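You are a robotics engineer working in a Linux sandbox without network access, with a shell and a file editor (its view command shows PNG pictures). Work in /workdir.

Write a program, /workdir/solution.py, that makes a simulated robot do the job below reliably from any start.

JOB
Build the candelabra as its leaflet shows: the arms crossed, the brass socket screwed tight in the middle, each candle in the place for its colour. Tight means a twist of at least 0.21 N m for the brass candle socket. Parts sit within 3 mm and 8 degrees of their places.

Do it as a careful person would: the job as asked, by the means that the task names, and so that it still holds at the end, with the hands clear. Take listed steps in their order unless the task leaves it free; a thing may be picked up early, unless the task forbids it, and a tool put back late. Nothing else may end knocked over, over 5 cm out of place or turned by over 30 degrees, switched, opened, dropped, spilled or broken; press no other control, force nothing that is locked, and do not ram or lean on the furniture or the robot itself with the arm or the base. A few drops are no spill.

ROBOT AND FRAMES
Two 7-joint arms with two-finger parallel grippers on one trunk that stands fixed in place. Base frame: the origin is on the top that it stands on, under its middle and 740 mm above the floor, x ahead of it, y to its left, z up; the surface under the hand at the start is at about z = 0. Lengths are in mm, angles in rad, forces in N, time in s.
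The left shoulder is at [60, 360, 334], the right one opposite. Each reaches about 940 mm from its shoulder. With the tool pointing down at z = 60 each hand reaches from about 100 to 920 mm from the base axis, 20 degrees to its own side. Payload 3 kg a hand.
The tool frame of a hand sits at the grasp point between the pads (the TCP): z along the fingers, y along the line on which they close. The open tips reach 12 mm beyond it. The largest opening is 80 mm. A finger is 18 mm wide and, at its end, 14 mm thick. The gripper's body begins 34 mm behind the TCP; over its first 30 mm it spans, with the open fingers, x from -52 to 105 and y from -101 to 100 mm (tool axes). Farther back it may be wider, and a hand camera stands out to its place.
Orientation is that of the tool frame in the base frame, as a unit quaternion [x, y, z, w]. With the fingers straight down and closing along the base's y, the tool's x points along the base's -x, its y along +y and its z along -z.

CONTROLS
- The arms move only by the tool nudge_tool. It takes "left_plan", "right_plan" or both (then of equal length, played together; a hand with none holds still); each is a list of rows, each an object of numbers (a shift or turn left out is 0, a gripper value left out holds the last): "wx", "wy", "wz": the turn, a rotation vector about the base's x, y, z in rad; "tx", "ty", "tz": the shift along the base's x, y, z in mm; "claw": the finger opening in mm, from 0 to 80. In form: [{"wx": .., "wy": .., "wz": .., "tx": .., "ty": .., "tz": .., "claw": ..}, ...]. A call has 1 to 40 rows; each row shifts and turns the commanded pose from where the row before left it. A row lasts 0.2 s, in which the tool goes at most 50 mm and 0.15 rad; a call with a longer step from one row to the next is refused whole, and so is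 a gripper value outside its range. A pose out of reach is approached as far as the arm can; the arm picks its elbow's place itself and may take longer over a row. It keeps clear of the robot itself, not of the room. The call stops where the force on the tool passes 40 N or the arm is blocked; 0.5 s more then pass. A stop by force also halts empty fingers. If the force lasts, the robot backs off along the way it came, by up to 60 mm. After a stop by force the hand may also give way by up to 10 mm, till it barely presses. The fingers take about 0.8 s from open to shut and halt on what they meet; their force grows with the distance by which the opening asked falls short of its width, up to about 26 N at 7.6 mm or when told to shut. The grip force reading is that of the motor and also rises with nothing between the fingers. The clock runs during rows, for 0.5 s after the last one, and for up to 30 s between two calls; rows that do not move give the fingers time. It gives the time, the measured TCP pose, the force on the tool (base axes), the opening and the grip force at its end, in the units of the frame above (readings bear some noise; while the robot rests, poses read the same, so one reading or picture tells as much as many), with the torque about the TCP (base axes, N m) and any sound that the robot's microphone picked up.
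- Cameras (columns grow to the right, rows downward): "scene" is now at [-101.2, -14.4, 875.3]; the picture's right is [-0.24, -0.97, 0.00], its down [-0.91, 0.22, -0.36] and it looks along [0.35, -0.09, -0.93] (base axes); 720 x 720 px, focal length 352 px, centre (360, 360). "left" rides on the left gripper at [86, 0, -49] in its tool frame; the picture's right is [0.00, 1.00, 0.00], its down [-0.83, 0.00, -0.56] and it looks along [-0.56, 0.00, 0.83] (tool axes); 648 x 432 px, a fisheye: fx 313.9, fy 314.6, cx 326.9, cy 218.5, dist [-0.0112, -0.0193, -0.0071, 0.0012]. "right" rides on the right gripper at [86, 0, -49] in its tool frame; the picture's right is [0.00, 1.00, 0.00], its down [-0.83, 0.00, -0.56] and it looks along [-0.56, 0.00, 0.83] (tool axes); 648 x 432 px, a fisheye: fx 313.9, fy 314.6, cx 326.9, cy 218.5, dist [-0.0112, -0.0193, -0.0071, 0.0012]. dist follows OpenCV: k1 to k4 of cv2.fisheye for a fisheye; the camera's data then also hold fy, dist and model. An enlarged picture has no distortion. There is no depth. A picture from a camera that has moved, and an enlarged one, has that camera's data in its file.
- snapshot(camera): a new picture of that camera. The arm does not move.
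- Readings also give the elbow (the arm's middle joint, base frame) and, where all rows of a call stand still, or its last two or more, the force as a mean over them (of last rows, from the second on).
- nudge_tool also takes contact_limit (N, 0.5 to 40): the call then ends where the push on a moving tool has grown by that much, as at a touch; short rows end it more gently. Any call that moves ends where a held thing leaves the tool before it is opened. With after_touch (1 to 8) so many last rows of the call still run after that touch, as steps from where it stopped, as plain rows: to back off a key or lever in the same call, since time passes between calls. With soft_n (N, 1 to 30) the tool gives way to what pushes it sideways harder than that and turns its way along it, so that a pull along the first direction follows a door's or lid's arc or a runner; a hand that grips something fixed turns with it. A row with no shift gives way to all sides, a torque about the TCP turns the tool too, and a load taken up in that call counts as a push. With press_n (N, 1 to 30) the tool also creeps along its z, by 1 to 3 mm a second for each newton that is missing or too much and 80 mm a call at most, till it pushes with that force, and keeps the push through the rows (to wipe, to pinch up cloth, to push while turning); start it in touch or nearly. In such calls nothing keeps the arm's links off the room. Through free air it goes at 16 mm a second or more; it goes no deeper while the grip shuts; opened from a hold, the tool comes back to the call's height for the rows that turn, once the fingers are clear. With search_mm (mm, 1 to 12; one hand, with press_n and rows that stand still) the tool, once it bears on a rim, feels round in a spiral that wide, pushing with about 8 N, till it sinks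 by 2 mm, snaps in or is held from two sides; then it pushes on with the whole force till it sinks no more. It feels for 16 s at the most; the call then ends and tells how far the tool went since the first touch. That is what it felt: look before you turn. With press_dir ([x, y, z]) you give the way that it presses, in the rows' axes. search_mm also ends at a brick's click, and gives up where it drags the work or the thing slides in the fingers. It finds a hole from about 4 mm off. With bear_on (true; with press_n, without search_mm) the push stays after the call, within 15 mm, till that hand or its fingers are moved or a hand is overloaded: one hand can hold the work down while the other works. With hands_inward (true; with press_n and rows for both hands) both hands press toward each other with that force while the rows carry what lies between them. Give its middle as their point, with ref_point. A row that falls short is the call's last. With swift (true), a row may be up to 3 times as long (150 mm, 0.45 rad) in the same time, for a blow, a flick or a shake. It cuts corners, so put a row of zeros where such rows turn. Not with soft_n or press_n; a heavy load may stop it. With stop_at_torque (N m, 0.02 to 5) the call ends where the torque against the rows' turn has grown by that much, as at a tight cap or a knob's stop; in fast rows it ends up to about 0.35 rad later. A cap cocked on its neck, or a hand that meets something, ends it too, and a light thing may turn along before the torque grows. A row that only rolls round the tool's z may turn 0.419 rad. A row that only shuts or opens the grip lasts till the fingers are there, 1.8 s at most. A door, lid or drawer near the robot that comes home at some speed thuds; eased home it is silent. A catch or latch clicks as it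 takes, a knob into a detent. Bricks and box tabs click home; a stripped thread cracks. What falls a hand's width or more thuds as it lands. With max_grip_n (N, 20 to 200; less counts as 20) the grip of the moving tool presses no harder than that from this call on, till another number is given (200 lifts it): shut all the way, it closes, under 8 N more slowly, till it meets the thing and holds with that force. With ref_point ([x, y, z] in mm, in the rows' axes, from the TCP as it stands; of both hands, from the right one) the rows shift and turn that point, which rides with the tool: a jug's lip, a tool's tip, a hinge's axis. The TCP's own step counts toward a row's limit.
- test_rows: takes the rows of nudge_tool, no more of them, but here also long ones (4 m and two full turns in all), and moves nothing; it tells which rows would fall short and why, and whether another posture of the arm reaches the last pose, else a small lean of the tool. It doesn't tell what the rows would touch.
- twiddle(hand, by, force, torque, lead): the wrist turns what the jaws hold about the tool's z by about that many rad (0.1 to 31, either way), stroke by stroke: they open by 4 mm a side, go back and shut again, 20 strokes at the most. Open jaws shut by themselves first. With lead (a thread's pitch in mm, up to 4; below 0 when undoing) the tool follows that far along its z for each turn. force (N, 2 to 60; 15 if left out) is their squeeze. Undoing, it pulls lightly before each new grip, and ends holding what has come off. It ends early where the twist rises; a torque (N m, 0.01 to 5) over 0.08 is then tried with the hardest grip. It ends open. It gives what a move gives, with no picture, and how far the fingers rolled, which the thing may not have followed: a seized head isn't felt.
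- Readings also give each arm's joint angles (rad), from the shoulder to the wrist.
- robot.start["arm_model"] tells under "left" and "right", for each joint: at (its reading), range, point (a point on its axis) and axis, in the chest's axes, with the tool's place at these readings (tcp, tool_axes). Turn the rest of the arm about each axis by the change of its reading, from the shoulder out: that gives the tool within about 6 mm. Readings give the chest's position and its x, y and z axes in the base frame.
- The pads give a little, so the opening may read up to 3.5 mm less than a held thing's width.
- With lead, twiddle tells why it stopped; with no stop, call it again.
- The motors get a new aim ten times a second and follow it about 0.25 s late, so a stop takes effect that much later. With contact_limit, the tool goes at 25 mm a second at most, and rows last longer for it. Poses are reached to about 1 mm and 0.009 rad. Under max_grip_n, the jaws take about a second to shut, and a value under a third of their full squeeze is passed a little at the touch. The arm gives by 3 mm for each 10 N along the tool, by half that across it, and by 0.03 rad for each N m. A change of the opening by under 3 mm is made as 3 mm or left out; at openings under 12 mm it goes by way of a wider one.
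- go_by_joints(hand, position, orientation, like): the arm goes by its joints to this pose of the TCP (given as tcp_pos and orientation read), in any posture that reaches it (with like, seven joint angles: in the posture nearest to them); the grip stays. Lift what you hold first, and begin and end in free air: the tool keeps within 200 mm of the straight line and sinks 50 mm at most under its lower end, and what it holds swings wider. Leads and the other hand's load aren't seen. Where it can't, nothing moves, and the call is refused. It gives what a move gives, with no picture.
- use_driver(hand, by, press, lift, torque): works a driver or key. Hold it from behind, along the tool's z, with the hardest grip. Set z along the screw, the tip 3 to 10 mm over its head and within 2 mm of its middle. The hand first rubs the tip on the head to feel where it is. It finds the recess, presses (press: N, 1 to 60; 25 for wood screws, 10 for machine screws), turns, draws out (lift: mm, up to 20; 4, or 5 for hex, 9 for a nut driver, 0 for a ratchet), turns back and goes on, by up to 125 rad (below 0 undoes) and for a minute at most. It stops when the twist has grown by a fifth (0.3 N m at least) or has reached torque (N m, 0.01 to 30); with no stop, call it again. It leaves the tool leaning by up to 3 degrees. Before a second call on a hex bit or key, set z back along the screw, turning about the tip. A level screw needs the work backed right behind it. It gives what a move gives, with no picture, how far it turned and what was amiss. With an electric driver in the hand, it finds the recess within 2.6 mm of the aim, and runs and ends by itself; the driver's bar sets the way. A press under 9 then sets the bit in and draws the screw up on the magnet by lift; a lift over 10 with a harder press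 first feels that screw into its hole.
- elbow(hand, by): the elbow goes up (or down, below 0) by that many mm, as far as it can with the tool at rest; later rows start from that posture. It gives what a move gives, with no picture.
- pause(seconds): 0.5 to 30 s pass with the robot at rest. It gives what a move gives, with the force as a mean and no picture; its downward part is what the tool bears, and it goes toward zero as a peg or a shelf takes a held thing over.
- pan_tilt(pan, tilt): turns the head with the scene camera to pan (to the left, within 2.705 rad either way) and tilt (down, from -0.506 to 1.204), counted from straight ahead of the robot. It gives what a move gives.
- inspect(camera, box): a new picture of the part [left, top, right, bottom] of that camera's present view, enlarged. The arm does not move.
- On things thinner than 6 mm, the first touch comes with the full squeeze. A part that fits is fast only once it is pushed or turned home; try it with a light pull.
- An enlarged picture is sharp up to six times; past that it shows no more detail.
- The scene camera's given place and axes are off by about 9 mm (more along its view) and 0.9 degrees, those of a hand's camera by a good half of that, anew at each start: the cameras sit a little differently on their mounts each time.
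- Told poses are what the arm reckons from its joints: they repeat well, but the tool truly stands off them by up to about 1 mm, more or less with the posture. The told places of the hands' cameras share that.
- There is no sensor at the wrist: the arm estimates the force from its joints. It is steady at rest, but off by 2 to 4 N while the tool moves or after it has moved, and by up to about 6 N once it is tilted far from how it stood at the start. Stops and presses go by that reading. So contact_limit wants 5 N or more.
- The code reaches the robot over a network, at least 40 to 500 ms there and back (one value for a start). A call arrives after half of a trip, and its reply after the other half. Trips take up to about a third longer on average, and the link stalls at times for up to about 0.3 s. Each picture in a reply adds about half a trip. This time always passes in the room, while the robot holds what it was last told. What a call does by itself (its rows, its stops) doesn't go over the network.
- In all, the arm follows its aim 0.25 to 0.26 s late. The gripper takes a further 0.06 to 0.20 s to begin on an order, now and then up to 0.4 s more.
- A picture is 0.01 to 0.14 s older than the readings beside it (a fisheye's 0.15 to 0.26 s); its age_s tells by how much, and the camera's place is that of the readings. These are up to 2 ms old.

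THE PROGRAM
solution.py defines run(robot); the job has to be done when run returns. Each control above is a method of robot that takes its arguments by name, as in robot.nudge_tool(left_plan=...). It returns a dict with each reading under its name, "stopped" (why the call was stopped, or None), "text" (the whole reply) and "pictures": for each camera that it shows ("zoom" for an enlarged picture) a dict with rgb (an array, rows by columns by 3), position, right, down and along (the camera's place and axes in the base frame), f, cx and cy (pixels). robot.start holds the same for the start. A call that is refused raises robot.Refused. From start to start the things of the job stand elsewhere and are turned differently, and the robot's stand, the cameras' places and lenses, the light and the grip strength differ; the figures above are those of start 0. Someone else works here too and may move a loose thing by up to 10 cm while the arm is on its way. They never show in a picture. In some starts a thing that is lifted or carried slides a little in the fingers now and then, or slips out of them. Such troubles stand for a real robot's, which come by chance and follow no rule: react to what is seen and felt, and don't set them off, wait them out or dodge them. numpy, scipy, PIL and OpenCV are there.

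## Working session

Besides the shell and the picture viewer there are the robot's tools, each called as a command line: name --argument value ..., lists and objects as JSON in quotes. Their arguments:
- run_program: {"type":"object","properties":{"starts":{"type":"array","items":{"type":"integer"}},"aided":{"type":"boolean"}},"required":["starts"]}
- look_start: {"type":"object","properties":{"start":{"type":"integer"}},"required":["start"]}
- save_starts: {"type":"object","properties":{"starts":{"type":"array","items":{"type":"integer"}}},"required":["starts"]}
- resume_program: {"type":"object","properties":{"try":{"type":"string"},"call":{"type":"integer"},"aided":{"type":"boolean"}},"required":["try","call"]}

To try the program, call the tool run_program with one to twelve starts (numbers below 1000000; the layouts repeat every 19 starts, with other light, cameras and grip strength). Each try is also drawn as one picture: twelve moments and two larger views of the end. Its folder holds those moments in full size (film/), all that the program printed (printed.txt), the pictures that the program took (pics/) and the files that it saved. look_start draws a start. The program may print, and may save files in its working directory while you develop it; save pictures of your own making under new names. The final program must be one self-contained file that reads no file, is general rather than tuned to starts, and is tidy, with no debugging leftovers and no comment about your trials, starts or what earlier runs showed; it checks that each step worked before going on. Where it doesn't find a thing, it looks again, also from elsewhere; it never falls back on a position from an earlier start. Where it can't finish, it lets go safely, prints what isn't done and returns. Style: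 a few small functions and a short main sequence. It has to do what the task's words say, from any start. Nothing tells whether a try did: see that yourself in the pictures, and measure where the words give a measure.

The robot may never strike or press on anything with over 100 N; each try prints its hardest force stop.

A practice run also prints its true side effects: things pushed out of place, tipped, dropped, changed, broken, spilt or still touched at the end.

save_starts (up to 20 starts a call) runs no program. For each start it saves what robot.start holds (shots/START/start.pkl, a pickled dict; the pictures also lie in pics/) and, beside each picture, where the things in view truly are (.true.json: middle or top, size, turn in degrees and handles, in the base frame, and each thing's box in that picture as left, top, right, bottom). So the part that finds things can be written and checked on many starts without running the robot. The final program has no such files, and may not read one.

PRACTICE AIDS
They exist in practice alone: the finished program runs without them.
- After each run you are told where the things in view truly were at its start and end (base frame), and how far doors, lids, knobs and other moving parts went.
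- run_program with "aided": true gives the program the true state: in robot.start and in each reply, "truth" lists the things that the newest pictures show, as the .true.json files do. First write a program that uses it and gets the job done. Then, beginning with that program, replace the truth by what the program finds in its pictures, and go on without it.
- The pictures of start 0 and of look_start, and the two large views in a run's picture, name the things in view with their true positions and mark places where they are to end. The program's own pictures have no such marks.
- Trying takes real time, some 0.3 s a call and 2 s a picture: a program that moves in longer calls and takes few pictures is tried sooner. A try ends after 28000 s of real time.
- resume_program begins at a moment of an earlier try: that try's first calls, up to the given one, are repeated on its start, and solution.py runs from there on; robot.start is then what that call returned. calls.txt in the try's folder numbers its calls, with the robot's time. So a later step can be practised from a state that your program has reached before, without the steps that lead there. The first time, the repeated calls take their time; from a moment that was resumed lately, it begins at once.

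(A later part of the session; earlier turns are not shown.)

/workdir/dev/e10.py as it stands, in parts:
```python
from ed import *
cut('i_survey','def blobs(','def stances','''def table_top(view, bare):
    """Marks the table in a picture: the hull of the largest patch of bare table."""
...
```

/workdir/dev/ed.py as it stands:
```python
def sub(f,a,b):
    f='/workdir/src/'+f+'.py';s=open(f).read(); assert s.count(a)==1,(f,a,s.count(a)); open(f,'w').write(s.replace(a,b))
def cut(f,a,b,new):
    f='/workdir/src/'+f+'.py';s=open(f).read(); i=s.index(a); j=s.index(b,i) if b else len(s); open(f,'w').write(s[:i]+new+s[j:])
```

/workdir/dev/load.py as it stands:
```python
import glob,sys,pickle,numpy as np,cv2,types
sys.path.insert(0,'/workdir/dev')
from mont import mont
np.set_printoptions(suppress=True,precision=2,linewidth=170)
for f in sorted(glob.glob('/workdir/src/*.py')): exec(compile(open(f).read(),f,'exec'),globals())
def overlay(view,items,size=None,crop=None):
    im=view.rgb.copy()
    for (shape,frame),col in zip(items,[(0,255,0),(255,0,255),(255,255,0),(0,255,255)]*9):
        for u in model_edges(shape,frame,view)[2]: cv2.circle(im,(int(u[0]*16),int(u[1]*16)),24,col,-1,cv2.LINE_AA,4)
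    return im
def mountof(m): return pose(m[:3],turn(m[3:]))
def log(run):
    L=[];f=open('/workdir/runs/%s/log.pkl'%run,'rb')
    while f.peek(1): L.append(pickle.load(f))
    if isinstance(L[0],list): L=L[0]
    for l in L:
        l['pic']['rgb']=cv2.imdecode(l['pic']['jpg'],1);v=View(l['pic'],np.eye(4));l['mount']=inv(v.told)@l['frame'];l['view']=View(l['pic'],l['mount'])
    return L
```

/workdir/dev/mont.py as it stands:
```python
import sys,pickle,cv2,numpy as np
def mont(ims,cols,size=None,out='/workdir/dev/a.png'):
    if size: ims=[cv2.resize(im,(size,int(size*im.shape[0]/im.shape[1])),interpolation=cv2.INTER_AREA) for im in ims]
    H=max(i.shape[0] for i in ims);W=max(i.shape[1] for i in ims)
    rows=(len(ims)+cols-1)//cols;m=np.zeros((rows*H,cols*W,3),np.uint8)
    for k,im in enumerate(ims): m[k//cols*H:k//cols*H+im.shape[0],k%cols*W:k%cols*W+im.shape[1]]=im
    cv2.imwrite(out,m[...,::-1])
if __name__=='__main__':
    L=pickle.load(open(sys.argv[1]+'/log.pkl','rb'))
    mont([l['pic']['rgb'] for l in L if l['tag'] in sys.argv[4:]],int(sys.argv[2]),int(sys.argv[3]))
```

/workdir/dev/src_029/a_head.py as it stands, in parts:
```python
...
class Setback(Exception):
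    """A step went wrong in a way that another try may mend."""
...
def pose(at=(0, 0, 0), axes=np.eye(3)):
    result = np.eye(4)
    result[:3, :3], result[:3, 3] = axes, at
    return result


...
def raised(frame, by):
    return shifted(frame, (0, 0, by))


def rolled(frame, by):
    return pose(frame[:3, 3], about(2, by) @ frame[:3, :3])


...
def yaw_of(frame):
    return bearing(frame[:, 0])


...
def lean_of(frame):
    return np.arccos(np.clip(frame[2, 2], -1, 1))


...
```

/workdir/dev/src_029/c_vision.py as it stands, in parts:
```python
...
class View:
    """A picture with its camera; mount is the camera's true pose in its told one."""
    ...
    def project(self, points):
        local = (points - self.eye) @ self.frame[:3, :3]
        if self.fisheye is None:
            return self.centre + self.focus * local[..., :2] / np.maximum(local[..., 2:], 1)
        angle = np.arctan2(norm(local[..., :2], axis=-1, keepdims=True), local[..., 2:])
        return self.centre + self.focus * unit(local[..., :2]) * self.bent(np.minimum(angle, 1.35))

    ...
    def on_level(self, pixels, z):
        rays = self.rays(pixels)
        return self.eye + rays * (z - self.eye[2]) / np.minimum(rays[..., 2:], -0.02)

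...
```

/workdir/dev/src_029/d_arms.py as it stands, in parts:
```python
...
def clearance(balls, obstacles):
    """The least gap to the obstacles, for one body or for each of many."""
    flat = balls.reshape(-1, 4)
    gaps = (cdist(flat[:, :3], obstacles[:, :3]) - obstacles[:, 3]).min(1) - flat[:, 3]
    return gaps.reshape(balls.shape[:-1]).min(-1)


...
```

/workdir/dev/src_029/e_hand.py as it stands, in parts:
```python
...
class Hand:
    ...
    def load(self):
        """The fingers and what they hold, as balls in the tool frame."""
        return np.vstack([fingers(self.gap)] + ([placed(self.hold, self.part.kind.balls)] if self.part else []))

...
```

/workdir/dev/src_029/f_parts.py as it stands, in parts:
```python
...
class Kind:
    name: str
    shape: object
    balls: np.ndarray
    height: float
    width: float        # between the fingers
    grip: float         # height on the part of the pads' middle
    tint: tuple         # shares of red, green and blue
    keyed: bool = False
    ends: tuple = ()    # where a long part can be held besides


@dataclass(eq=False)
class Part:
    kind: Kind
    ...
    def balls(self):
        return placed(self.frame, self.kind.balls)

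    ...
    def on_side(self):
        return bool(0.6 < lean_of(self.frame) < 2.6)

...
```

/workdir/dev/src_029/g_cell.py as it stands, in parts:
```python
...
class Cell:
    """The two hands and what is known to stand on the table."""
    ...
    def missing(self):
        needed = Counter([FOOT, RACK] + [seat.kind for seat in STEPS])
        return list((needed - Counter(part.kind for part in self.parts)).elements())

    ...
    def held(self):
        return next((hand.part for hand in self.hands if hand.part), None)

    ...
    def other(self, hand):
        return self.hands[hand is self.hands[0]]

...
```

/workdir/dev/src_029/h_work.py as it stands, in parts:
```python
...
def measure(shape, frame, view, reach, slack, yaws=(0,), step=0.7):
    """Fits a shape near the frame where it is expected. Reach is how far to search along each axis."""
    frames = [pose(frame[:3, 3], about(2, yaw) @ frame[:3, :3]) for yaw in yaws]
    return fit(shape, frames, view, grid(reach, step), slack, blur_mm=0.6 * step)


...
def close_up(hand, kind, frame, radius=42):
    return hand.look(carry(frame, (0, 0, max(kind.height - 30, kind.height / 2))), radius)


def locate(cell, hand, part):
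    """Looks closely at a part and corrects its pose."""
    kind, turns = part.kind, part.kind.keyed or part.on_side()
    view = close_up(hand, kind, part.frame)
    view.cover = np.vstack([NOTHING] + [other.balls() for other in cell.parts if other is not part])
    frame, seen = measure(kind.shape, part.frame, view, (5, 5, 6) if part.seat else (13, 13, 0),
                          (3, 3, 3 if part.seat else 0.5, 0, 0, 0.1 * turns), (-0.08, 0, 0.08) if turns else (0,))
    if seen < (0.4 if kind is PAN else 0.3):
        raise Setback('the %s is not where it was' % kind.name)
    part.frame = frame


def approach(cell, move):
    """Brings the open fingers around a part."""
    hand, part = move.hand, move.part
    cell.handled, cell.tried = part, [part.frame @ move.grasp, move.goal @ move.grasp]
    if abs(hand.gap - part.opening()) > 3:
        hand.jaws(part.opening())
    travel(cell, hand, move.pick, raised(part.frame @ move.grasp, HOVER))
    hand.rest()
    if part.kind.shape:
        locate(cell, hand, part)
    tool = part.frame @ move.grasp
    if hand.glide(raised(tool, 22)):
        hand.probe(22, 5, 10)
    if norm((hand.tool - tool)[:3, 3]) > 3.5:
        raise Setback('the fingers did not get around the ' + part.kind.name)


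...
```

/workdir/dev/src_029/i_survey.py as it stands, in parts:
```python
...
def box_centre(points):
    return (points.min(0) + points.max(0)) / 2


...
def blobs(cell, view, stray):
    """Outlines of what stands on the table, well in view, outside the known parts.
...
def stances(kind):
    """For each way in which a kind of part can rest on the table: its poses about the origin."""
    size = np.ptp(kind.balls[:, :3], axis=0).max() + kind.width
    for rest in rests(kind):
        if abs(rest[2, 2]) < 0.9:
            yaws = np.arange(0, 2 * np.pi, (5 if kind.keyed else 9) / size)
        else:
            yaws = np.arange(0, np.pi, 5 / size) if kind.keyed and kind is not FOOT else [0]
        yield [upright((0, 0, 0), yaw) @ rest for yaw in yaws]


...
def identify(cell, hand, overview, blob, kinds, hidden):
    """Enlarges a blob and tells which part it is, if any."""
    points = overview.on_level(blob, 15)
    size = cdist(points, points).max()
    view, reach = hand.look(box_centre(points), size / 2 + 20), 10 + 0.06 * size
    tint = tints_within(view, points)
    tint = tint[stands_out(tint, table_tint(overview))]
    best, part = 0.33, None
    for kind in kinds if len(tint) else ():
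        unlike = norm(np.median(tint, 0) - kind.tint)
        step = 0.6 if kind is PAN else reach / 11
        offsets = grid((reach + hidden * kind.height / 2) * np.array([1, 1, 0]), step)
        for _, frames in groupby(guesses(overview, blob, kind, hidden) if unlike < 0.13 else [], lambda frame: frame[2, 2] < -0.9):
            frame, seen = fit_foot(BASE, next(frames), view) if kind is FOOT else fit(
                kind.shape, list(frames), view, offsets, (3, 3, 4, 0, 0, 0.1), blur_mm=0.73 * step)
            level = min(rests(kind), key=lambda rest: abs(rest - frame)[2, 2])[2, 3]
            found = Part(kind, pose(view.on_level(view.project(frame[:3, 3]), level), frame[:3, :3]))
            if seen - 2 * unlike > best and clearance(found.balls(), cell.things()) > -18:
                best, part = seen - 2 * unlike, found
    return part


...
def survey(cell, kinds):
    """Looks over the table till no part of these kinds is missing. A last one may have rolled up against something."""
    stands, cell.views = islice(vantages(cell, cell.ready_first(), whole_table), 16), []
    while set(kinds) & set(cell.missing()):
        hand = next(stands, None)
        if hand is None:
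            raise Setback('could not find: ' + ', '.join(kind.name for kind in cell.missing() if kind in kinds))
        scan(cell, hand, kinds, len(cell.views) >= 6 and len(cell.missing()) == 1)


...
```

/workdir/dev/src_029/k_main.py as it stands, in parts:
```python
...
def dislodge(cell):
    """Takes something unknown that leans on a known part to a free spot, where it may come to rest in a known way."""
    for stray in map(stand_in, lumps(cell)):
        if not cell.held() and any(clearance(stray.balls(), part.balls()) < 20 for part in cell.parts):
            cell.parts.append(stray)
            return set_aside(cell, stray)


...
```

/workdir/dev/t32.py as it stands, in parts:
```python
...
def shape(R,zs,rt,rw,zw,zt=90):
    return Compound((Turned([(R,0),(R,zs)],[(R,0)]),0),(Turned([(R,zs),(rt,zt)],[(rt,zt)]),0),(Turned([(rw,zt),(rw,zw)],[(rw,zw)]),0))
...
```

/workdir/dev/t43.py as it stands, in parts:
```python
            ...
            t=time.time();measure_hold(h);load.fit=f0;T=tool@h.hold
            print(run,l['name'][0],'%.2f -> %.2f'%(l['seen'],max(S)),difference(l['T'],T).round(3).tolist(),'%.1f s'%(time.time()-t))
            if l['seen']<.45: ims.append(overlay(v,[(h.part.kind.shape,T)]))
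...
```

View /workdir/dev/a.png

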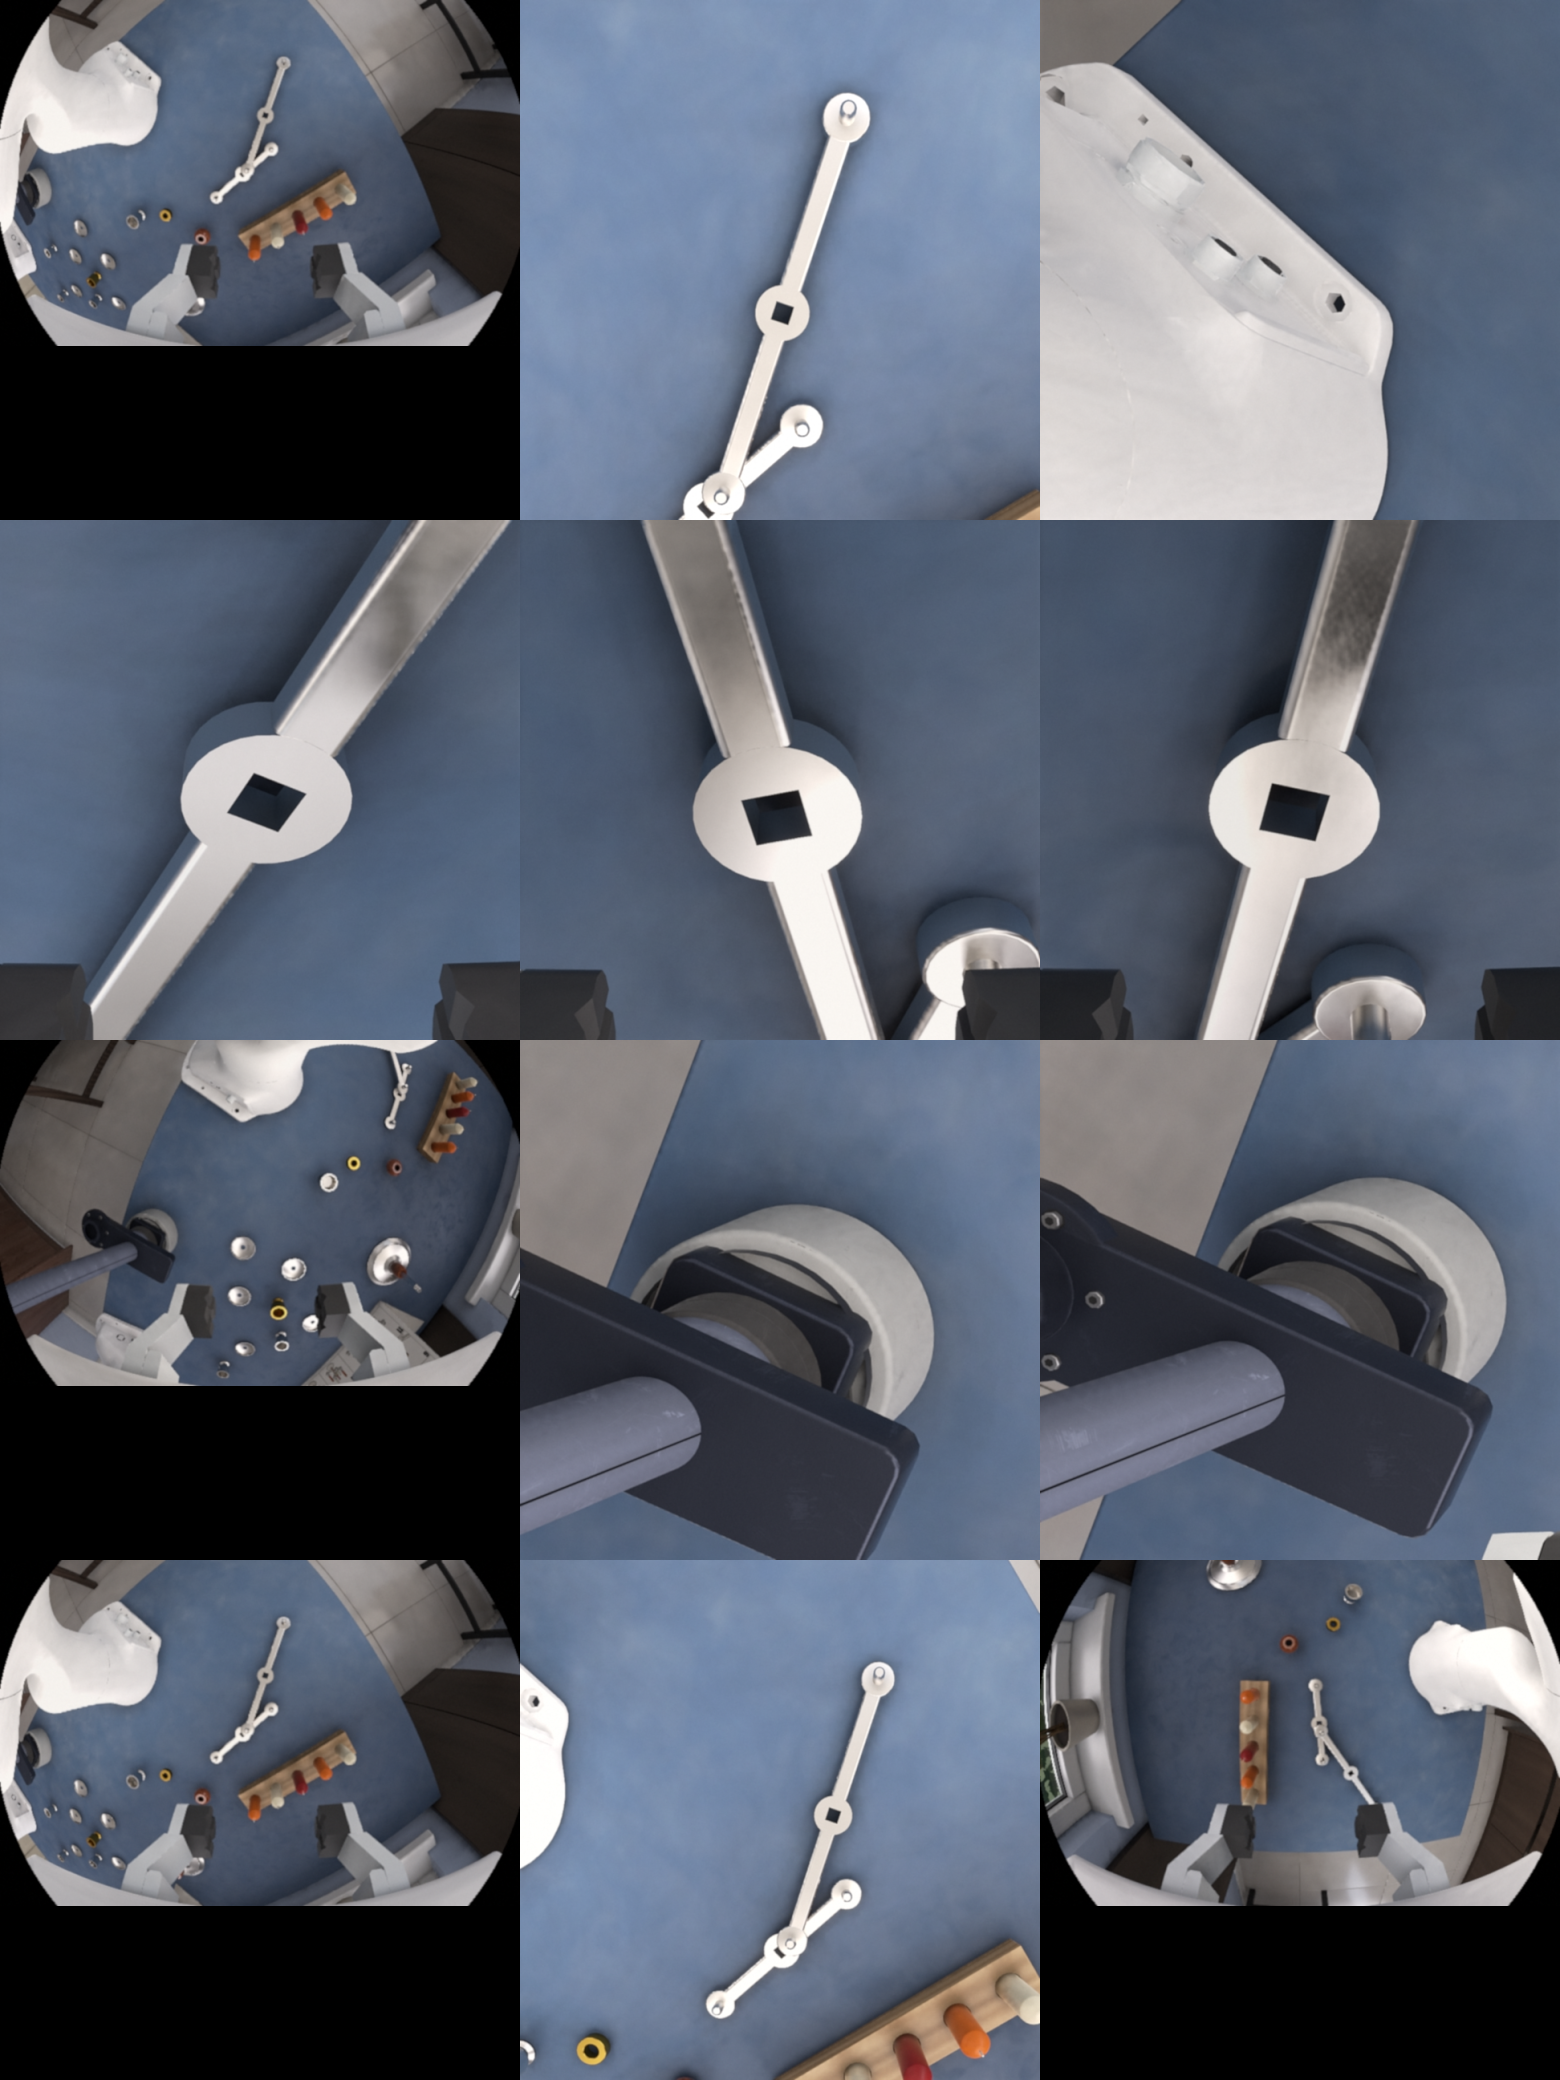

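```bash
cd /workdir/dev; grep -H "LUMP" ../runs/*/log.txt | cut -c9-200 | head -40; cat wrap.py; ls ../runs/029_start210/ck ../runs/029_start210/ov | head -60; ls t*.py | tr '\n' ' '
```

```text
026_start3/log.txt: 754  952.4| LUMP 136 [224 118   6] [264 238  36]
026_start3/log.txt:1294 1737.7| LUMP 109 [ 632 -642    6] [ 676 -594   26]
026_start3/log.txt:1410 1892.2| LUMP 68 [160  74   6] [188 106  41]
026_start3/log.txt:1511 2026.9| LUMP 84 [ 232 -590    6] [ 308 -574   16]
026_start3/log.txt:1640 2181.1| LUMP 125 [ 620 -618    6] [ 664 -578   31]
026_start4/log.txt: 837 1163.0| LUMP 36 [-40 126  56] [-28 154  86]
026_start4/log.txt: 986 1392.7| LUMP 50 [ -40 -162   56] [ -24 -126   91]
027_start2/log.txt: 607  784.4| LUMP []
027_start2/log.txt: 710  917.1| LUMP []
027_start2/log.txt: 823 1062.9| LUMP [(65, -36, 142, 65)]
027_start2/log.txt: 923 1196.8| LUMP [(50, -37, -129, 66)]
029_start210/log.txt: 509  727.3| LUMP [(686, 289, 486, 14)]
029_start210/log.txt: 589  863.4| LUMP [(482, 299, 474, 14), (20, 248, 563, 15)]
029_start210/log.txt: 667  997.3| LUMP [(903, 287, 489, 16)]
029_start210/log.txt: 743 1130.0| LUMP [(512, 299, 471, 14), (47, -37, 136, 66)]
029_start210/log.txt: 834 1274.7| LUMP [(675, 295, 474, 15), (55, -36, -139, 69)]
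029_start210/log.txt: 909 1406.2| LUMP [(447, 298, 475, 13)]
029_start210/log.txt: 988 1538.4| LUMP [(500, 299, 469, 14), (63, 236, 574, 14)]
029_start210/log.txt:1068 1674.5| LUMP [(430, 299, 471, 13)]
"""development wrapper: loads src/, logs calls and fits"""
import glob,time,pickle,os,traceback,numpy as np,cv2
np.set_printoptions(suppress=True,precision=2,linewidth=220)
G={'__name__':'sol'}
import sys,types
mod=types.ModuleType('sol');sys.modules['sol']=mod;G=mod.__dict__
for f in sorted(glob.glob('/workdir/src/*.py')): exec(compile(open(f).read(),f,'exec'),G)
S=types.SimpleNamespace(n=0,t=0,out=None,t0=time.time(),views=0,fits=[])
def say(*a):
    if S.out is None: S.out=open('log.txt','w')
    print('%4d %6.1f|'%(S.n,S.t),*a,file=S.out,flush=True)
class Robot:
    def __init__(s,robot): s.r=robot;s.start=robot.start;s.Refused=robot.Refused
    def __getattr__(s,name):
        def call(**k):
            if S.t>S.cap: raise Capped()
            side=k.get('hand') or next((h for h in('left','right') if h+'_plan' in k),None) or getattr(s,'last')
            s.__dict__['last']=side
            d={a:(np.round(b,2).tolist() if isinstance(b,(list,float)) else b) for a,b in k.items() if not a.endswith('_plan') and a not in('hand','orientation','like')}
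            if side and side+'_plan' in k:
                P=k[side+'_plan'];d['rows']=len(P);d['by']=np.array([sum(r.get(c,0) for r in P) for c in('tx','ty','tz','wx','wy','wz')])
                if any('claw' in r for r in P): d['claw']=[round(r['claw'],1) for r in P if 'claw' in r][-1]
            try: r=getattr(s.r,name)(**k)
            except s.r.Refused as e: S.n+=1;say(name,side,d,'REFUSED',e);raise
            S.n+=1;S.t=r.get('time',S.t)
            for p in (r.get('pictures') or {}).values(): p['n']=S.n
            extra=[l for l in r['text'].split('\n') if l and not l.startswith(('left_','right_','chest','head','time','left joints allow','right joints allow'))]
            if name=='test_rows':
                if 'no clear posture' in r['text']: say('oracle no',side[0],d['by'])
                return r
            extra=[l for l in extra if not (r['stopped'] and l in str(r['stopped']))]
            if name in('inspect','snapshot') or name=='pause' and k['seconds']<1: return r
            if 'time' in r and side: say(name[:5],side[0],' '.join('%s=%s'%kv for kv in d.items()),'->',r[side+'_tcp_pos'],'F',r[side+'_ft_force'],'T',r[side+'_wrist_torque'],'gap',r[side+'_finger_gap'],r[side+'_finger_force'],
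                ('q %s'%np.array(r[side+'_joint angles'])) if name in('go_by_joints','twiddle') else '',('STOPPED '+str(r['stopped']).replace('the force on the tool changed by as much as was asked; the commanded pose now lies on the row\'s line, as far along as the tool got','contact')) if r['stopped'] else '',' / '.join(extra))
            else: say(name,side,d,' / '.join(extra)[:300])
            return r
        return call
    last=None
V=G['View'];init=V.__init__
def vinit(s,p,m): init(s,p,m);s.n=p.get('n',0);s.picture=p
V.__init__=vinit
def draw(view,shape,frame,name):
    im=view.rgb.copy()
    for u in G['model_edges'](shape,frame,view)[2]: cv2.circle(im,(int(u[0]*16),int(u[1]*16)),20,(0,255,0),-1,cv2.LINE_AA,4)
    cv2.putText(im,'%d %s'%(view.n,name),(5,28),0,.9,(255,255,0),2);os.makedirs('ov',exist_ok=True);S.views+=1
    cv2.imwrite('ov/%04d_%d.jpg'%(view.n,S.views),im[...,::-1])
def describe(T): return '%s yaw %.3f lean %.3f'%(T[:3,3],G['yaw_of'](T),G['lean_of'](T))
def keep(tag,view,**k):
    p={a:b for a,b in view.picture.items() if a!='rgb'};p['jpg']=cv2.imencode('.jpg',view.rgb,[1,95,cv2.IMWRITE_JPEG_SAMPLING_FACTOR,cv2.IMWRITE_JPEG_SAMPLING_FACTOR_444])[1]
    with open('log.pkl','ab') as f: pickle.dump(dict(tag=tag,pic=p,frame=view.frame,cover=view.cover,**k),f)
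class Capped(Exception): pass
S.cap=2200;S.setbacks=0
def guarded(main):
    def run(robot):
        try: main(Robot(robot))
        except Exception: say(traceback.format_exc());print(traceback.format_exc()[-150:])
        finally: print('sim %d setbacks %d'%(S.t,S.setbacks));say('real',round(time.time()-S.t0),'cpu',round(time.process_time()))
    return run
def trace():
    fit0,refine0=G['fit'],G['refine'];depth=[0]
    names={id(v.shape):k for k,v in G.items() if isinstance(v,G['Kind'])}
    def caller():
        f=sys._getframe(2)
        while f.f_code.co_name in('measure','<listcomp>','<genexpr>'): f=f.f_back
        return f.f_code.co_name
    def fit(shape,frames,view,*a,**k):
        depth[0]+=1;T,s=fit0(shape,frames,view,*a,**k);depth[0]-=1;c=caller();name=names.get(id(shape),'peg');S.best=max(S.best,s) if c=='identify' else 0
        if c not in QUIET:
            say('   fit',c,name,'pic',view.n,describe(T),'moved',T[:3,3]-frames[0][:3,3],'seen %.2f'%s);draw(view,shape,T,'%s %s %.2f'%(c,name,s));keep(c,view,name=name,T=T,guess=frames[0],seen=s)
        return T,s
    def refine(shape,frame,views,*a,**k):
        T,s=refine0(shape,frame,views,*a,**k)
        if not depth[0]:
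            c=caller();name=names.get(id(shape),'peg')
            if c not in QUIET: say('   refine',c,name,describe(T),'moved',T[:3,3]-frame[:3,3],'seen %.2f'%s);draw(views[-1],shape,T,'%s %s %.2f'%(c,name,s));keep(c+'_near',views[-1],name=name,T=T,guess=frame,seen=s)
        return T,s
    G['fit'],G['refine']=fit,refine
QUIET={'identify'}
def _identify(cell,hand,overview,blob,kinds,hidden,f=G['identify']):
    p=f(cell,hand,overview,blob,kinds,hidden)
    say('   blob',overview.on_level(G['box_centre'](blob),15)[:2],hidden,p and (p.kind.name,describe(p.frame),'%.2f'%S.best));S.best=0;return p
G['identify']=_identify;S.best=0
import builtins
def _print(*a):
    say('PRINT',*a)
    if a[0].startswith('Setback'): S.setbacks+=1
    else: builtins.print(' '.join(map(str,a))[:110])
G['print']=_print
trace()

def checkpoint(cell,tag=''):
    os.makedirs('ck',exist_ok=True);names={v:k for k,v in G.items() if isinstance(v,G['Kind'])}
    st=dict(n=S.n,tag=tag,room=cell.room,parts=[(names[p.kind],p.frame,G['STEPS'].index(p.seat) if p.seat else None) for p in cell.parts if p.kind in names],
      hands=[dict(mount=h.mount,aim=h.aim,lens=h.lens,camera=h.camera,hold=h.hold,part=None if h.part is None else cell.parts.index(h.part)) for h in cell.hands])
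    for h in st['hands']: h['lens']={**h['lens'],'rgb':np.broadcast_to(np.uint8(0),(432,648,3))[:,:,:0].copy()}
    pickle.dump(st,open('ck/%d.pkl'%S.n,'wb'));say('CHECKPOINT',S.n,tag)
def restore(robot,run,n):
    st=pickle.load(open(glob.glob('/workdir/runs/%s*/ck/%d.pkl'%(run,n))[0],'rb'));S.n=st['n']
    start=dict(robot.start)
    if 'left_tcp_pos' not in start: start=robot.r.pause(seconds=.5);S.n+=1
    robot.start={**start,'pictures':{s:h['lens'] for s,h in zip(G['SIDES'],st['hands'])}}
    cell=G['Cell'](robot);cell.room=st['room'];cell.parts=[G['Part'](G[k],f,None if s is None else G['STEPS'][s]) for k,f,s in st['parts']]
    for h,d in zip(cell.hands,st['hands']):
        h.__dict__.update(d);h.part=None if d['part'] is None else cell.parts[d['part']]
    return cell

def traced(name,text):
    f=G[name]
    def g(*a,**k):
        say(name.upper(),text(*a,**k));return f(*a,**k)
    G[name]=g
traced('fill',lambda cell,seat:'%d %s'%(G['STEPS'].index(seat),seat.kind.name))
traced('slide',lambda cell,m,o:'%s %s cost %.1f at %s -> %s'%(m.hand.side,m.part.kind.name,m.cost,m.part.frame[:2,3],m.goal[:3,3]));traced('topple',lambda cell,part:part.kind.name)
def _rc(cell,f=G['recover']):
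    checkpoint(cell,'recover');f(cell)
G['recover']=_rc
traced('screw',lambda *a:'');traced('recover',lambda *a:'');traced('withdraw',lambda *a:'')
traced('set_aside',lambda cell,part,*a:'%s %s'%(part.kind.name,describe(part.frame)))
traced('take',lambda cell,m:'%s %s cost %.1f at %s -> %s'%(m.hand.side,m.part.kind.name,m.cost,m.part.frame[:2,3],m.goal[:3,3]))
def _mr(cell,f=G['make_room']):
    if not cell.site_ready: checkpoint(cell,'surveyed')
    f(cell)
G['make_room']=_mr
def _re(cell,foot,f=G['rehearse']):
    c=f(cell,foot);say('   rehearse',describe(foot),'%.2f'%c);return c
G['rehearse']=_re
def _lump(cell,f=G['lumps']):
    pts=f(cell);say('LUMP',[(len(p),*p.mean(0).astype(int).tolist()) for p in pts[:4]]);checkpoint(cell,'lump')
    pickle.dump([dict(pic={**{a:b for a,b in v.picture.items() if a!='rgb'},'jpg':cv2.imencode('.png',v.rgb)[1]},frame=v.frame,cover=v.cover) for v in cell.views],open('ck/views%d.pk'%S.n,'wb'));return pts
G['lumps']=_lump
../runs/029_start210/ck:
1068.pkl
166.pkl
270.pkl
330.pkl
389.pkl
413.pkl
509.pkl
589.pkl
65.pkl
667.pkl
743.pkl
834.pkl
909.pkl
988.pkl
views1068.pk
views509.pk
views589.pk
views667.pk
views743.pk
views834.pk
views909.pk
views988.pk

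../runs/029_start210/ov:
0007_1.jpg
0051_2.jpg
0055_3.jpg
0061_4.jpg
0065_5.jpg
0069_6.jpg
0073_7.jpg
0077_8.jpg
0081_9.jpg
0085_10.jpg
0089_11.jpg
0093_12.jpg
0101_13.jpg
0105_14.jpg
0109_15.jpg
0113_16.jpg
0117_17.jpg
0121_18.jpg
0124_19.jpg
0128_20.jpg
0157_21.jpg
0160_22.jpg
0160_23.jpg
0160_24.jpg
0160_25.jpg
0160_26.jpg
0176_27.jpg
0195_28.jpg
0214_29.jpg
0237_30.jpg
0244_31.jpg
0246_32.jpg
0247_33.jpg
0252_34.jpg
0262_35.jpg
t1.py t10.py t11.py t12.py t13.py t14.py t15.py t16.py t17.py t18.py t19.py t2.py t20.py t21.py t22.py t23.py t24.py t25.py t26.py t3.py t30.py t31.py t32.py t33.py t34.py t35.py t36.py t37.py t38.py t39.py t4.py t40.py t41.py t42.py t43.py t44.py t5.py t50.py t51.py t52.py t53.py t54.py t55.py t56.py t6.py t60.py t61.py t62.py t63.py t64.py t65.py t66.py t67.py t68.py t69.py t7.py t70.py t71.py t72.py t73.py t74.py t75.py t76.py t77.py t78.py t79.py t8.py t80.py t81.py t82.py t83.py t84.py t85.py t86.py t87.py t9.py top.py tr.py 
```

```bash
cd /workdir/dev; cat > t88.py <<'E'
from load import *
import os,time
out=[]
for d in sorted(glob.glob('/workdir/runs/02[3-9]_*')):
    run=os.path.basename(d)
    if not os.path.exists(d+'/log.pkl'): continue
    f=open(d+'/log.pkl','rb')
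    try:
        while f.peek(1):
            l=pickle.load(f)
            if isinstance(l,dict) and l['tag']=='locate' and l['seen']<(.4 if l['name']=='PAN' else .3): l['run']=run;out.append(l)
    except Exception as e: print(run,e)
pickle.dump(out,open('lost.pk','wb'));print(len(out))
E
python t88.py; cat > t89.py <<'E'
from load import *
import time
out=pickle.load(open('lost.pk','rb'));ims=[]
for l in out:
    if l['name'] not in globals(): continue
    p=dict(l['pic']);p['rgb']=cv2.imdecode(p['jpg'],1);v=View(p,np.eye(4));v=View(p,inv(v.told)@l['frame']);v.cover=l.get('cover',NOTHING)
    kind=globals()[l['name']];turns=kind.keyed or .6<lean_of(l['guess'])<2.6
    g=rolled(l['guess'],.08*turns);t0=time.time()
    T,s=measure(kind.shape,raised(g,7),v,(10,10,6),(3,3,3,.06,.06,.1*turns),(-.08,0,.08) if turns else (0,),1)
    print(l['run'],l['name'],'%.2f -> %.2f'%(l['seen'],s),(T-g)[:3,3],'lean %.2f -> %.2f'%(lean_of(g),lean_of(T)),'%.1fs'%(time.time()-t0))
    im=overlay(v,[(kind.shape,T)]);cv2.putText(im,'%s %s %.2f'%(l['run'][2:],l['name'],s),(5,40),0,1.2,(255,255,0),3);ims.append(im)
mont(ims,8,230)
E
python t89.py
```

```text
25
023_start103 ROUND_BEAD 0.00 -> 0.00 [  8. -10.   1.] lean 0.00 -> 0.00 0.1s
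023_start95 PAN 0.00 -> 0.05 [-5.74 -2.07 10.77] lean 0.00 -> 0.01 0.1s
023_start98 BRASS_SOCKET 0.03 -> 0.02 [ 5.97 -4.08  2.64] lean 1.57 -> 1.56 0.2s
024_start120 PAN 0.00 -> 0.00 [ -0. -10.  12.] lean 0.00 -> 0.00 0.1s
024_start120 PAN 0.30 -> 0.22 [0.5  2.89 1.5 ] lean 0.00 -> 0.03 0.1s
024_start120 PAN 0.23 -> 0.31 [-0.55 -0.47  0.9 ] lean 0.00 -> 0.02 0.1s
024_start124 SHORT_ARM 0.03 -> 0.02 [ 2.87 -5.75  4.61] lean 0.00 -> 0.02 0.2s
024_start127 LONG_BEAD 0.03 -> 0.04 [ 9.29 -2.25 10.64] lean 0.00 -> 0.02 0.1s
024_start131 ROUND_BEAD 0.00 -> 0.00 [-5. -3. 12.] lean 0.00 -> 0.00 0.1s
026_start3 SHORT_ARM 0.06 -> 0.11 [-5.93  0.    4.99] lean 2.18 -> 2.14 0.3s
026_start6 LONG_ARM 0.15 -> 0.15 [-0.51 -4.16 11.29] lean 0.00 -> 0.01 0.2s
026_start9 PAN 0.00 -> 0.00 [1. 9. 6.] lean 0.00 -> 0.00 0.1s
027_start152 PAN 0.06 -> 0.09 [-8.65  0.96  5.59] lean 0.00 -> 0.01 0.1s
027_start156 COLLAR 0.00 -> 0.00 [-6.  6. 10.] lean 0.00 -> 0.00 0.1s
027_start160 ROUND_BEAD 0.05 -> 0.05 [-1.51  3.2   1.45] lean 0.00 -> 0.00 0.1s
028_start163 ORANGE 0.09 -> 0.11 [9.47 7.59 1.24] lean 0.00 -> 0.02 0.1s
028_start167 SILVER_SOCKET 0.03 -> 0.04 [-4.07 -9.87 12.97] lean 0.00 -> 0.01 0.1s
028_start176 SILVER_SOCKET 0.04 -> 0.07 [ 9.9  -3.99 13.56] lean 0.00 -> 0.02 0.1s
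028_start195 SHORT_ARM 0.02 -> 0.02 [-0.07 -8.83 11.22] lean 0.00 -> 0.02 0.3s
029_start201 PAN 0.00 -> 0.01 [ 9.99  2.   11.99] lean 0.00 -> 0.00 0.1s
029_start204 PAN 0.13 -> 0.12 [-9.04 -5.33  2.78] lean 1.57 -> 1.58 0.1s
029_start208 BRASS_SOCKET 0.01 -> 0.02 [-4.23 -8.7   5.75] lean 1.57 -> 1.57 0.2s
029_start210 LONG_ARM 0.27 -> 0.61 [ 1.2  -1.13  5.57] lean 0.00 -> 0.05 0.3s
029_start210 LONG_ARM 0.17 -> 0.55 [ 0.3  -1.81  5.36] lean 0.00 -> 0.05 0.3s
029_start210 LONG_ARM 0.20 -> 0.51 [-0.27 -1.04  5.51] lean 0.00 -> 0.06 0.3s
```

View /workdir/dev/a.png

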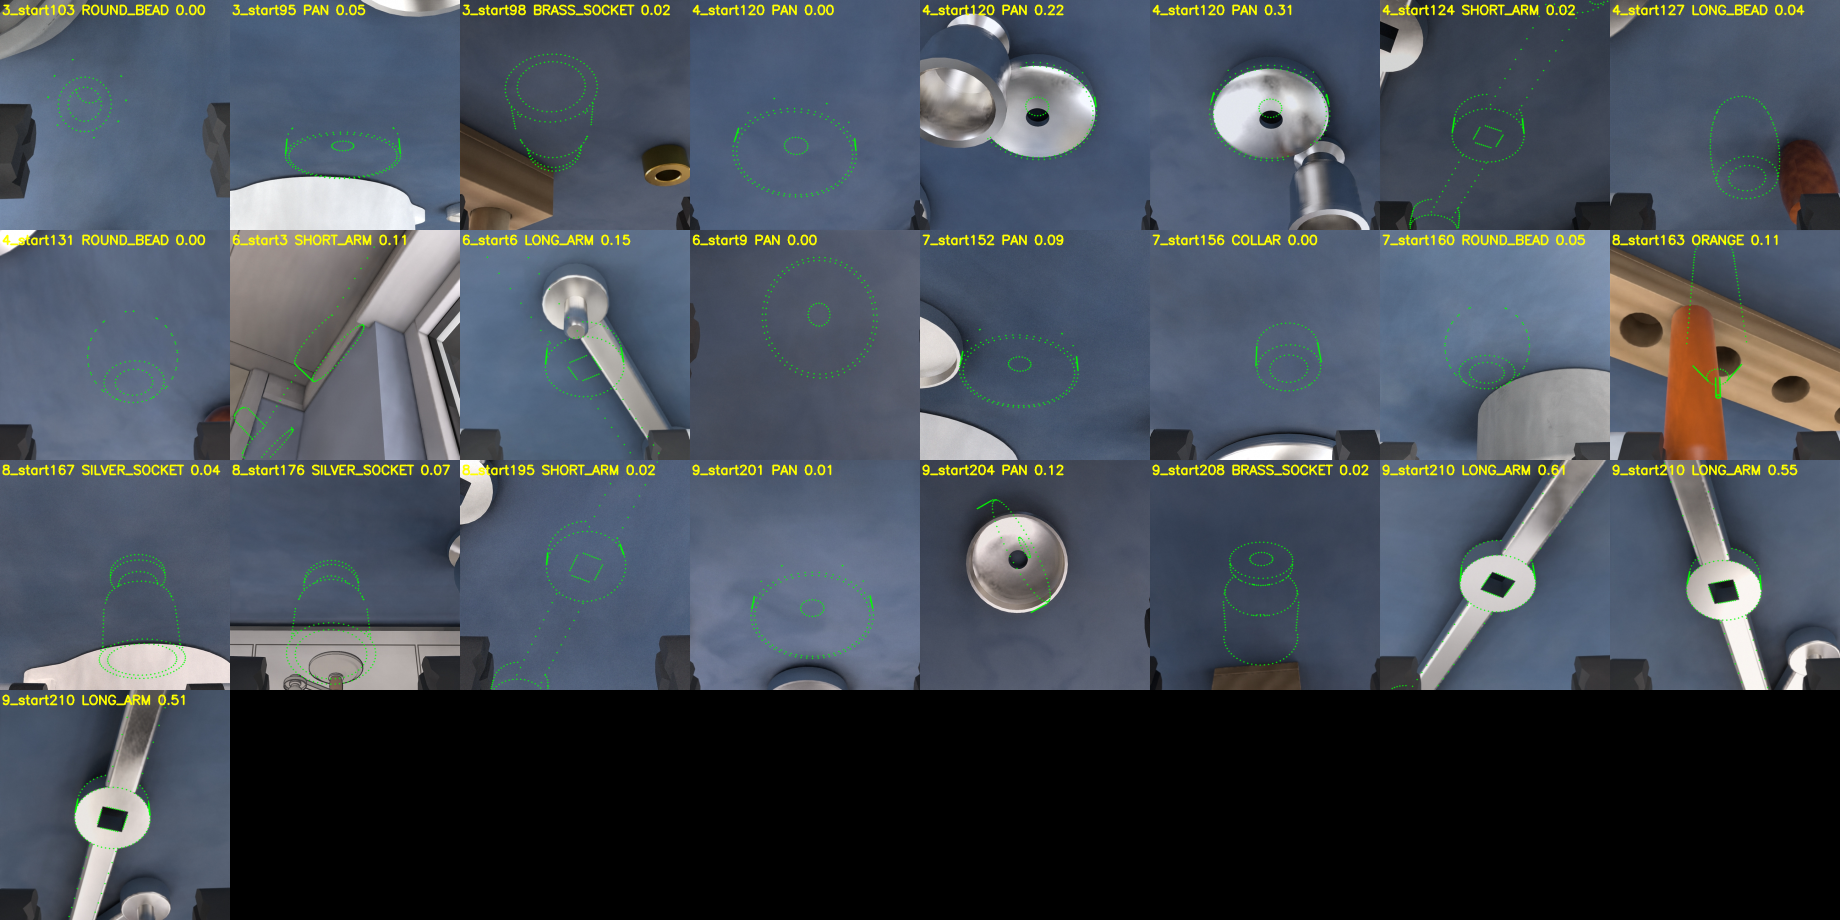

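```bash
cd /workdir/dev; python - <<'E'
from ed import *
cut('h_work','def locate(','def approach(','''def locate(cell, hand, part):
    """Looks closely at a part and corrects its pose. One that has dropped may be propped up on another."""
    kind, turns = part.kind, part.kind.keyed or part.on_side()
    view, yaws = close_up(hand, kind, part.frame), (-0.08, 0, 0.08) if turns else (0,)
    view.cover = np.vstack([NOTHING] + [other.balls() for other in cell.parts if other is not part])
    frame, seen = measure(kind.shape, part.frame, view, (5, 5, 6) if part.seat else (13, 13, 0),
                          (3, 3, 3 if part.seat else 0.5, 0, 0, 0.1 * turns), yaws)
    if seen < (0.4 if kind is PAN else 0.3):
        frame, seen = measure(kind.shape, raised(part.frame, 7), view, (10, 10, 6), (3, 3, 3, 0.06, 0.06, 0.1 * turns), yaws, 1)
        if seen < 0.4 or part.seat:
            raise Setback('the %s is not where it was' % kind.name)
    part.frame = frame


''')
sub('f_parts','''    ends: tuple = ()    # where a long part can be held besides
''','''    ends: tuple = ()    # where a long part can be held besides

    def length(self):
        return np.ptp(self.balls[:, :3], axis=0).max() + self.width
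''')
sub('i_survey','''    size = np.ptp(kind.balls[:, :3], axis=0).max() + kind.width
''','')
sub('i_survey','(5 if kind.keyed else 9) / size','(5 if kind.keyed else 9) / kind.length()')
sub('i_survey','np.pi, 5 / size','np.pi, 5 / kind.length()')
sub('i_survey','''(reach + hidden * kind.height / 2) * np''','''(reach + hidden * max(kind.height, abs(size - kind.length())) / 2) * np''')
sub('i_survey','''A last one may have rolled up against something."""''','''The last ones may have rolled up against something."""''')
sub('i_survey','''len(cell.views) >= 6 and len(cell.missing()) == 1)''','''len(cell.views) >= 6)''')
sub('k_main','''    """Takes something unknown that leans on a known part to a free spot, where it may come to rest in a known way."""''','''    """Takes something unknown that lies on the table or a known part to a free spot, where it may come to rest in a known way."""''')
sub('k_main','''        if not cell.held() and any(clearance(stray.balls(), part.balls()) < 20 for part in cell.parts):''','''        if not cell.held() and min(clearance(stray.balls(), balls) for balls in [TABLE, *map(Part.balls, cell.parts)]) < 20:''')
E
cat > t90.py <<'E'
from load import *
import json,os,time
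run='/workdir/runs/029_start210/'
def pic(name):
    p=json.load(open(run+'pics/%s.json'%name));p['rgb']=cv2.imread(run+'pics/%s.png'%name)[...,::-1].copy();return p
print(pic('523_zoom').keys())
st=pickle.load(open(run+'ck/589.pkl','rb'))
cell=Cell.__new__(Cell);cell.room=st['room']
known=[Part(globals()[n],f,None if s is None else STEPS[s]) for n,f,s in st['parts']]
names=sorted([n[:-4] for n in os.listdir(run+'pics') if n.endswith('png')],key=lambda n:int(n.split('_')[0]))
names=[n for n in names if int(n.split('_')[0])>515]
ims=[]
for i,n in enumerate(names):
    if n.endswith('zoom'): continue
    zs=[]
    for z in names[i+1:]:
        if not z.endswith('zoom'): break
        zs.append(z)
    m=st['hands'][n.endswith('left')]['mount'];ov=View(pic(n),m)
    cell.parts=list(known)
    for blob in list(blobs(cell,ov,True)):
        c=box_centre(ov.on_level(blob,15))
        if norm(c[:2]-(270,530))>90: continue
        zz=[v for v in (View(pic(z),m) for z in zs) if norm(v.project(c)-np.array(v.rgb.shape[:2])/2)<60 and norm(v.eye-ov.eye)<3]
        if not zz: continue
        hand=types.SimpleNamespace(look=lambda *a:zz[0]);t0=time.time()
        p=identify(cell,hand,ov,blob,cell.missing(),.7)
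        print(n,c,p and (p.kind.name,p.frame[:3,3],round(np.degrees(yaw_of(p.frame))),round(lean_of(p.frame),2)),'%.1fs'%(time.time()-t0),flush=True)
        if p:
            ims.append(overlay(zz[0],[(p.kind.shape,p.frame)]));cell.parts.append(p)
            for b2 in blobs(cell,ov,True):
                c=box_centre(ov.on_level(b2,15))
                if norm(c[:2]-(270,530))<150:
                    q=identify(cell,hand,ov,b2,cell.missing(),.7);print('    then',c,q and (q.kind.name,q.frame[:3,3],round(np.degrees(yaw_of(q.frame))),round(lean_of(q.frame),2)))
    if len(ims)>7: break
mont(ims,4,400)
E
timeout 550 python t90.py
```

```text
dict_keys(['position', 'right', 'down', 'along', 'f', 'cx', 'cy', 'age_s', 'rgb'])
522_left [244.67 528.47  15.  ] ('short arm', array([301.44, 474.29,   0.  ]), 95, np.float64(0.0)) 21.3s
    then [230.58 573.86  15.  ] ('long arm', array([240.82, 568.74,   0.  ]), 125, np.float64(0.0))
619_left [246.49 523.69  15.  ] ('long arm', array([241.18, 569.21,   0.  ]), 126, np.float64(0.0)) 21.6s
    then [301.48 435.71  15.  ] None
    then [293.77 526.39  15.  ] None
659_left [244.78 528.24  15.  ] ('short arm', array([301.34, 474.29,   0.  ]), 95, np.float64(0.0)) 21.2s
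    then [230.69 574.47  15.  ] None
713_left [246.53 523.61  15.  ] ('long arm', array([241.19, 569.19,   0.  ]), 126, np.float64(0.0)) 20.5s
    then [301.43 435.87  15.  ] None
    then [293.86 526.59  15.  ] None
753_left [245.78 524.07  15.  ] ('long arm', array([241.14, 569.41,   0.  ]), 126, np.float64(0.0)) 20.2s
    then [301.59 436.08  15.  ] None
    then [293.75 526.97  15.  ] None
780_left [244.38 528.24  15.  ] ('short arm', array([301.21, 474.5 ,   0.  ]), 95, np.float64(0.0)) 22.7s
    then [230.98 573.43  15.  ] None
858_left [246.18 524.47  15.  ] ('long arm', array([241.03, 569.17,   0.  ]), 126, np.float64(0.0)) 23.3s
    then [301.39 435.82  15.  ] None
    then [293.72 526.1   15.  ] None
887_left [245.09 528.3   15.  ] ('short arm', array([301.34, 474.37,   0.  ]), 95, np.float64(0.0)) 24.1s
    then [230.7  574.57  15.  ] None
```

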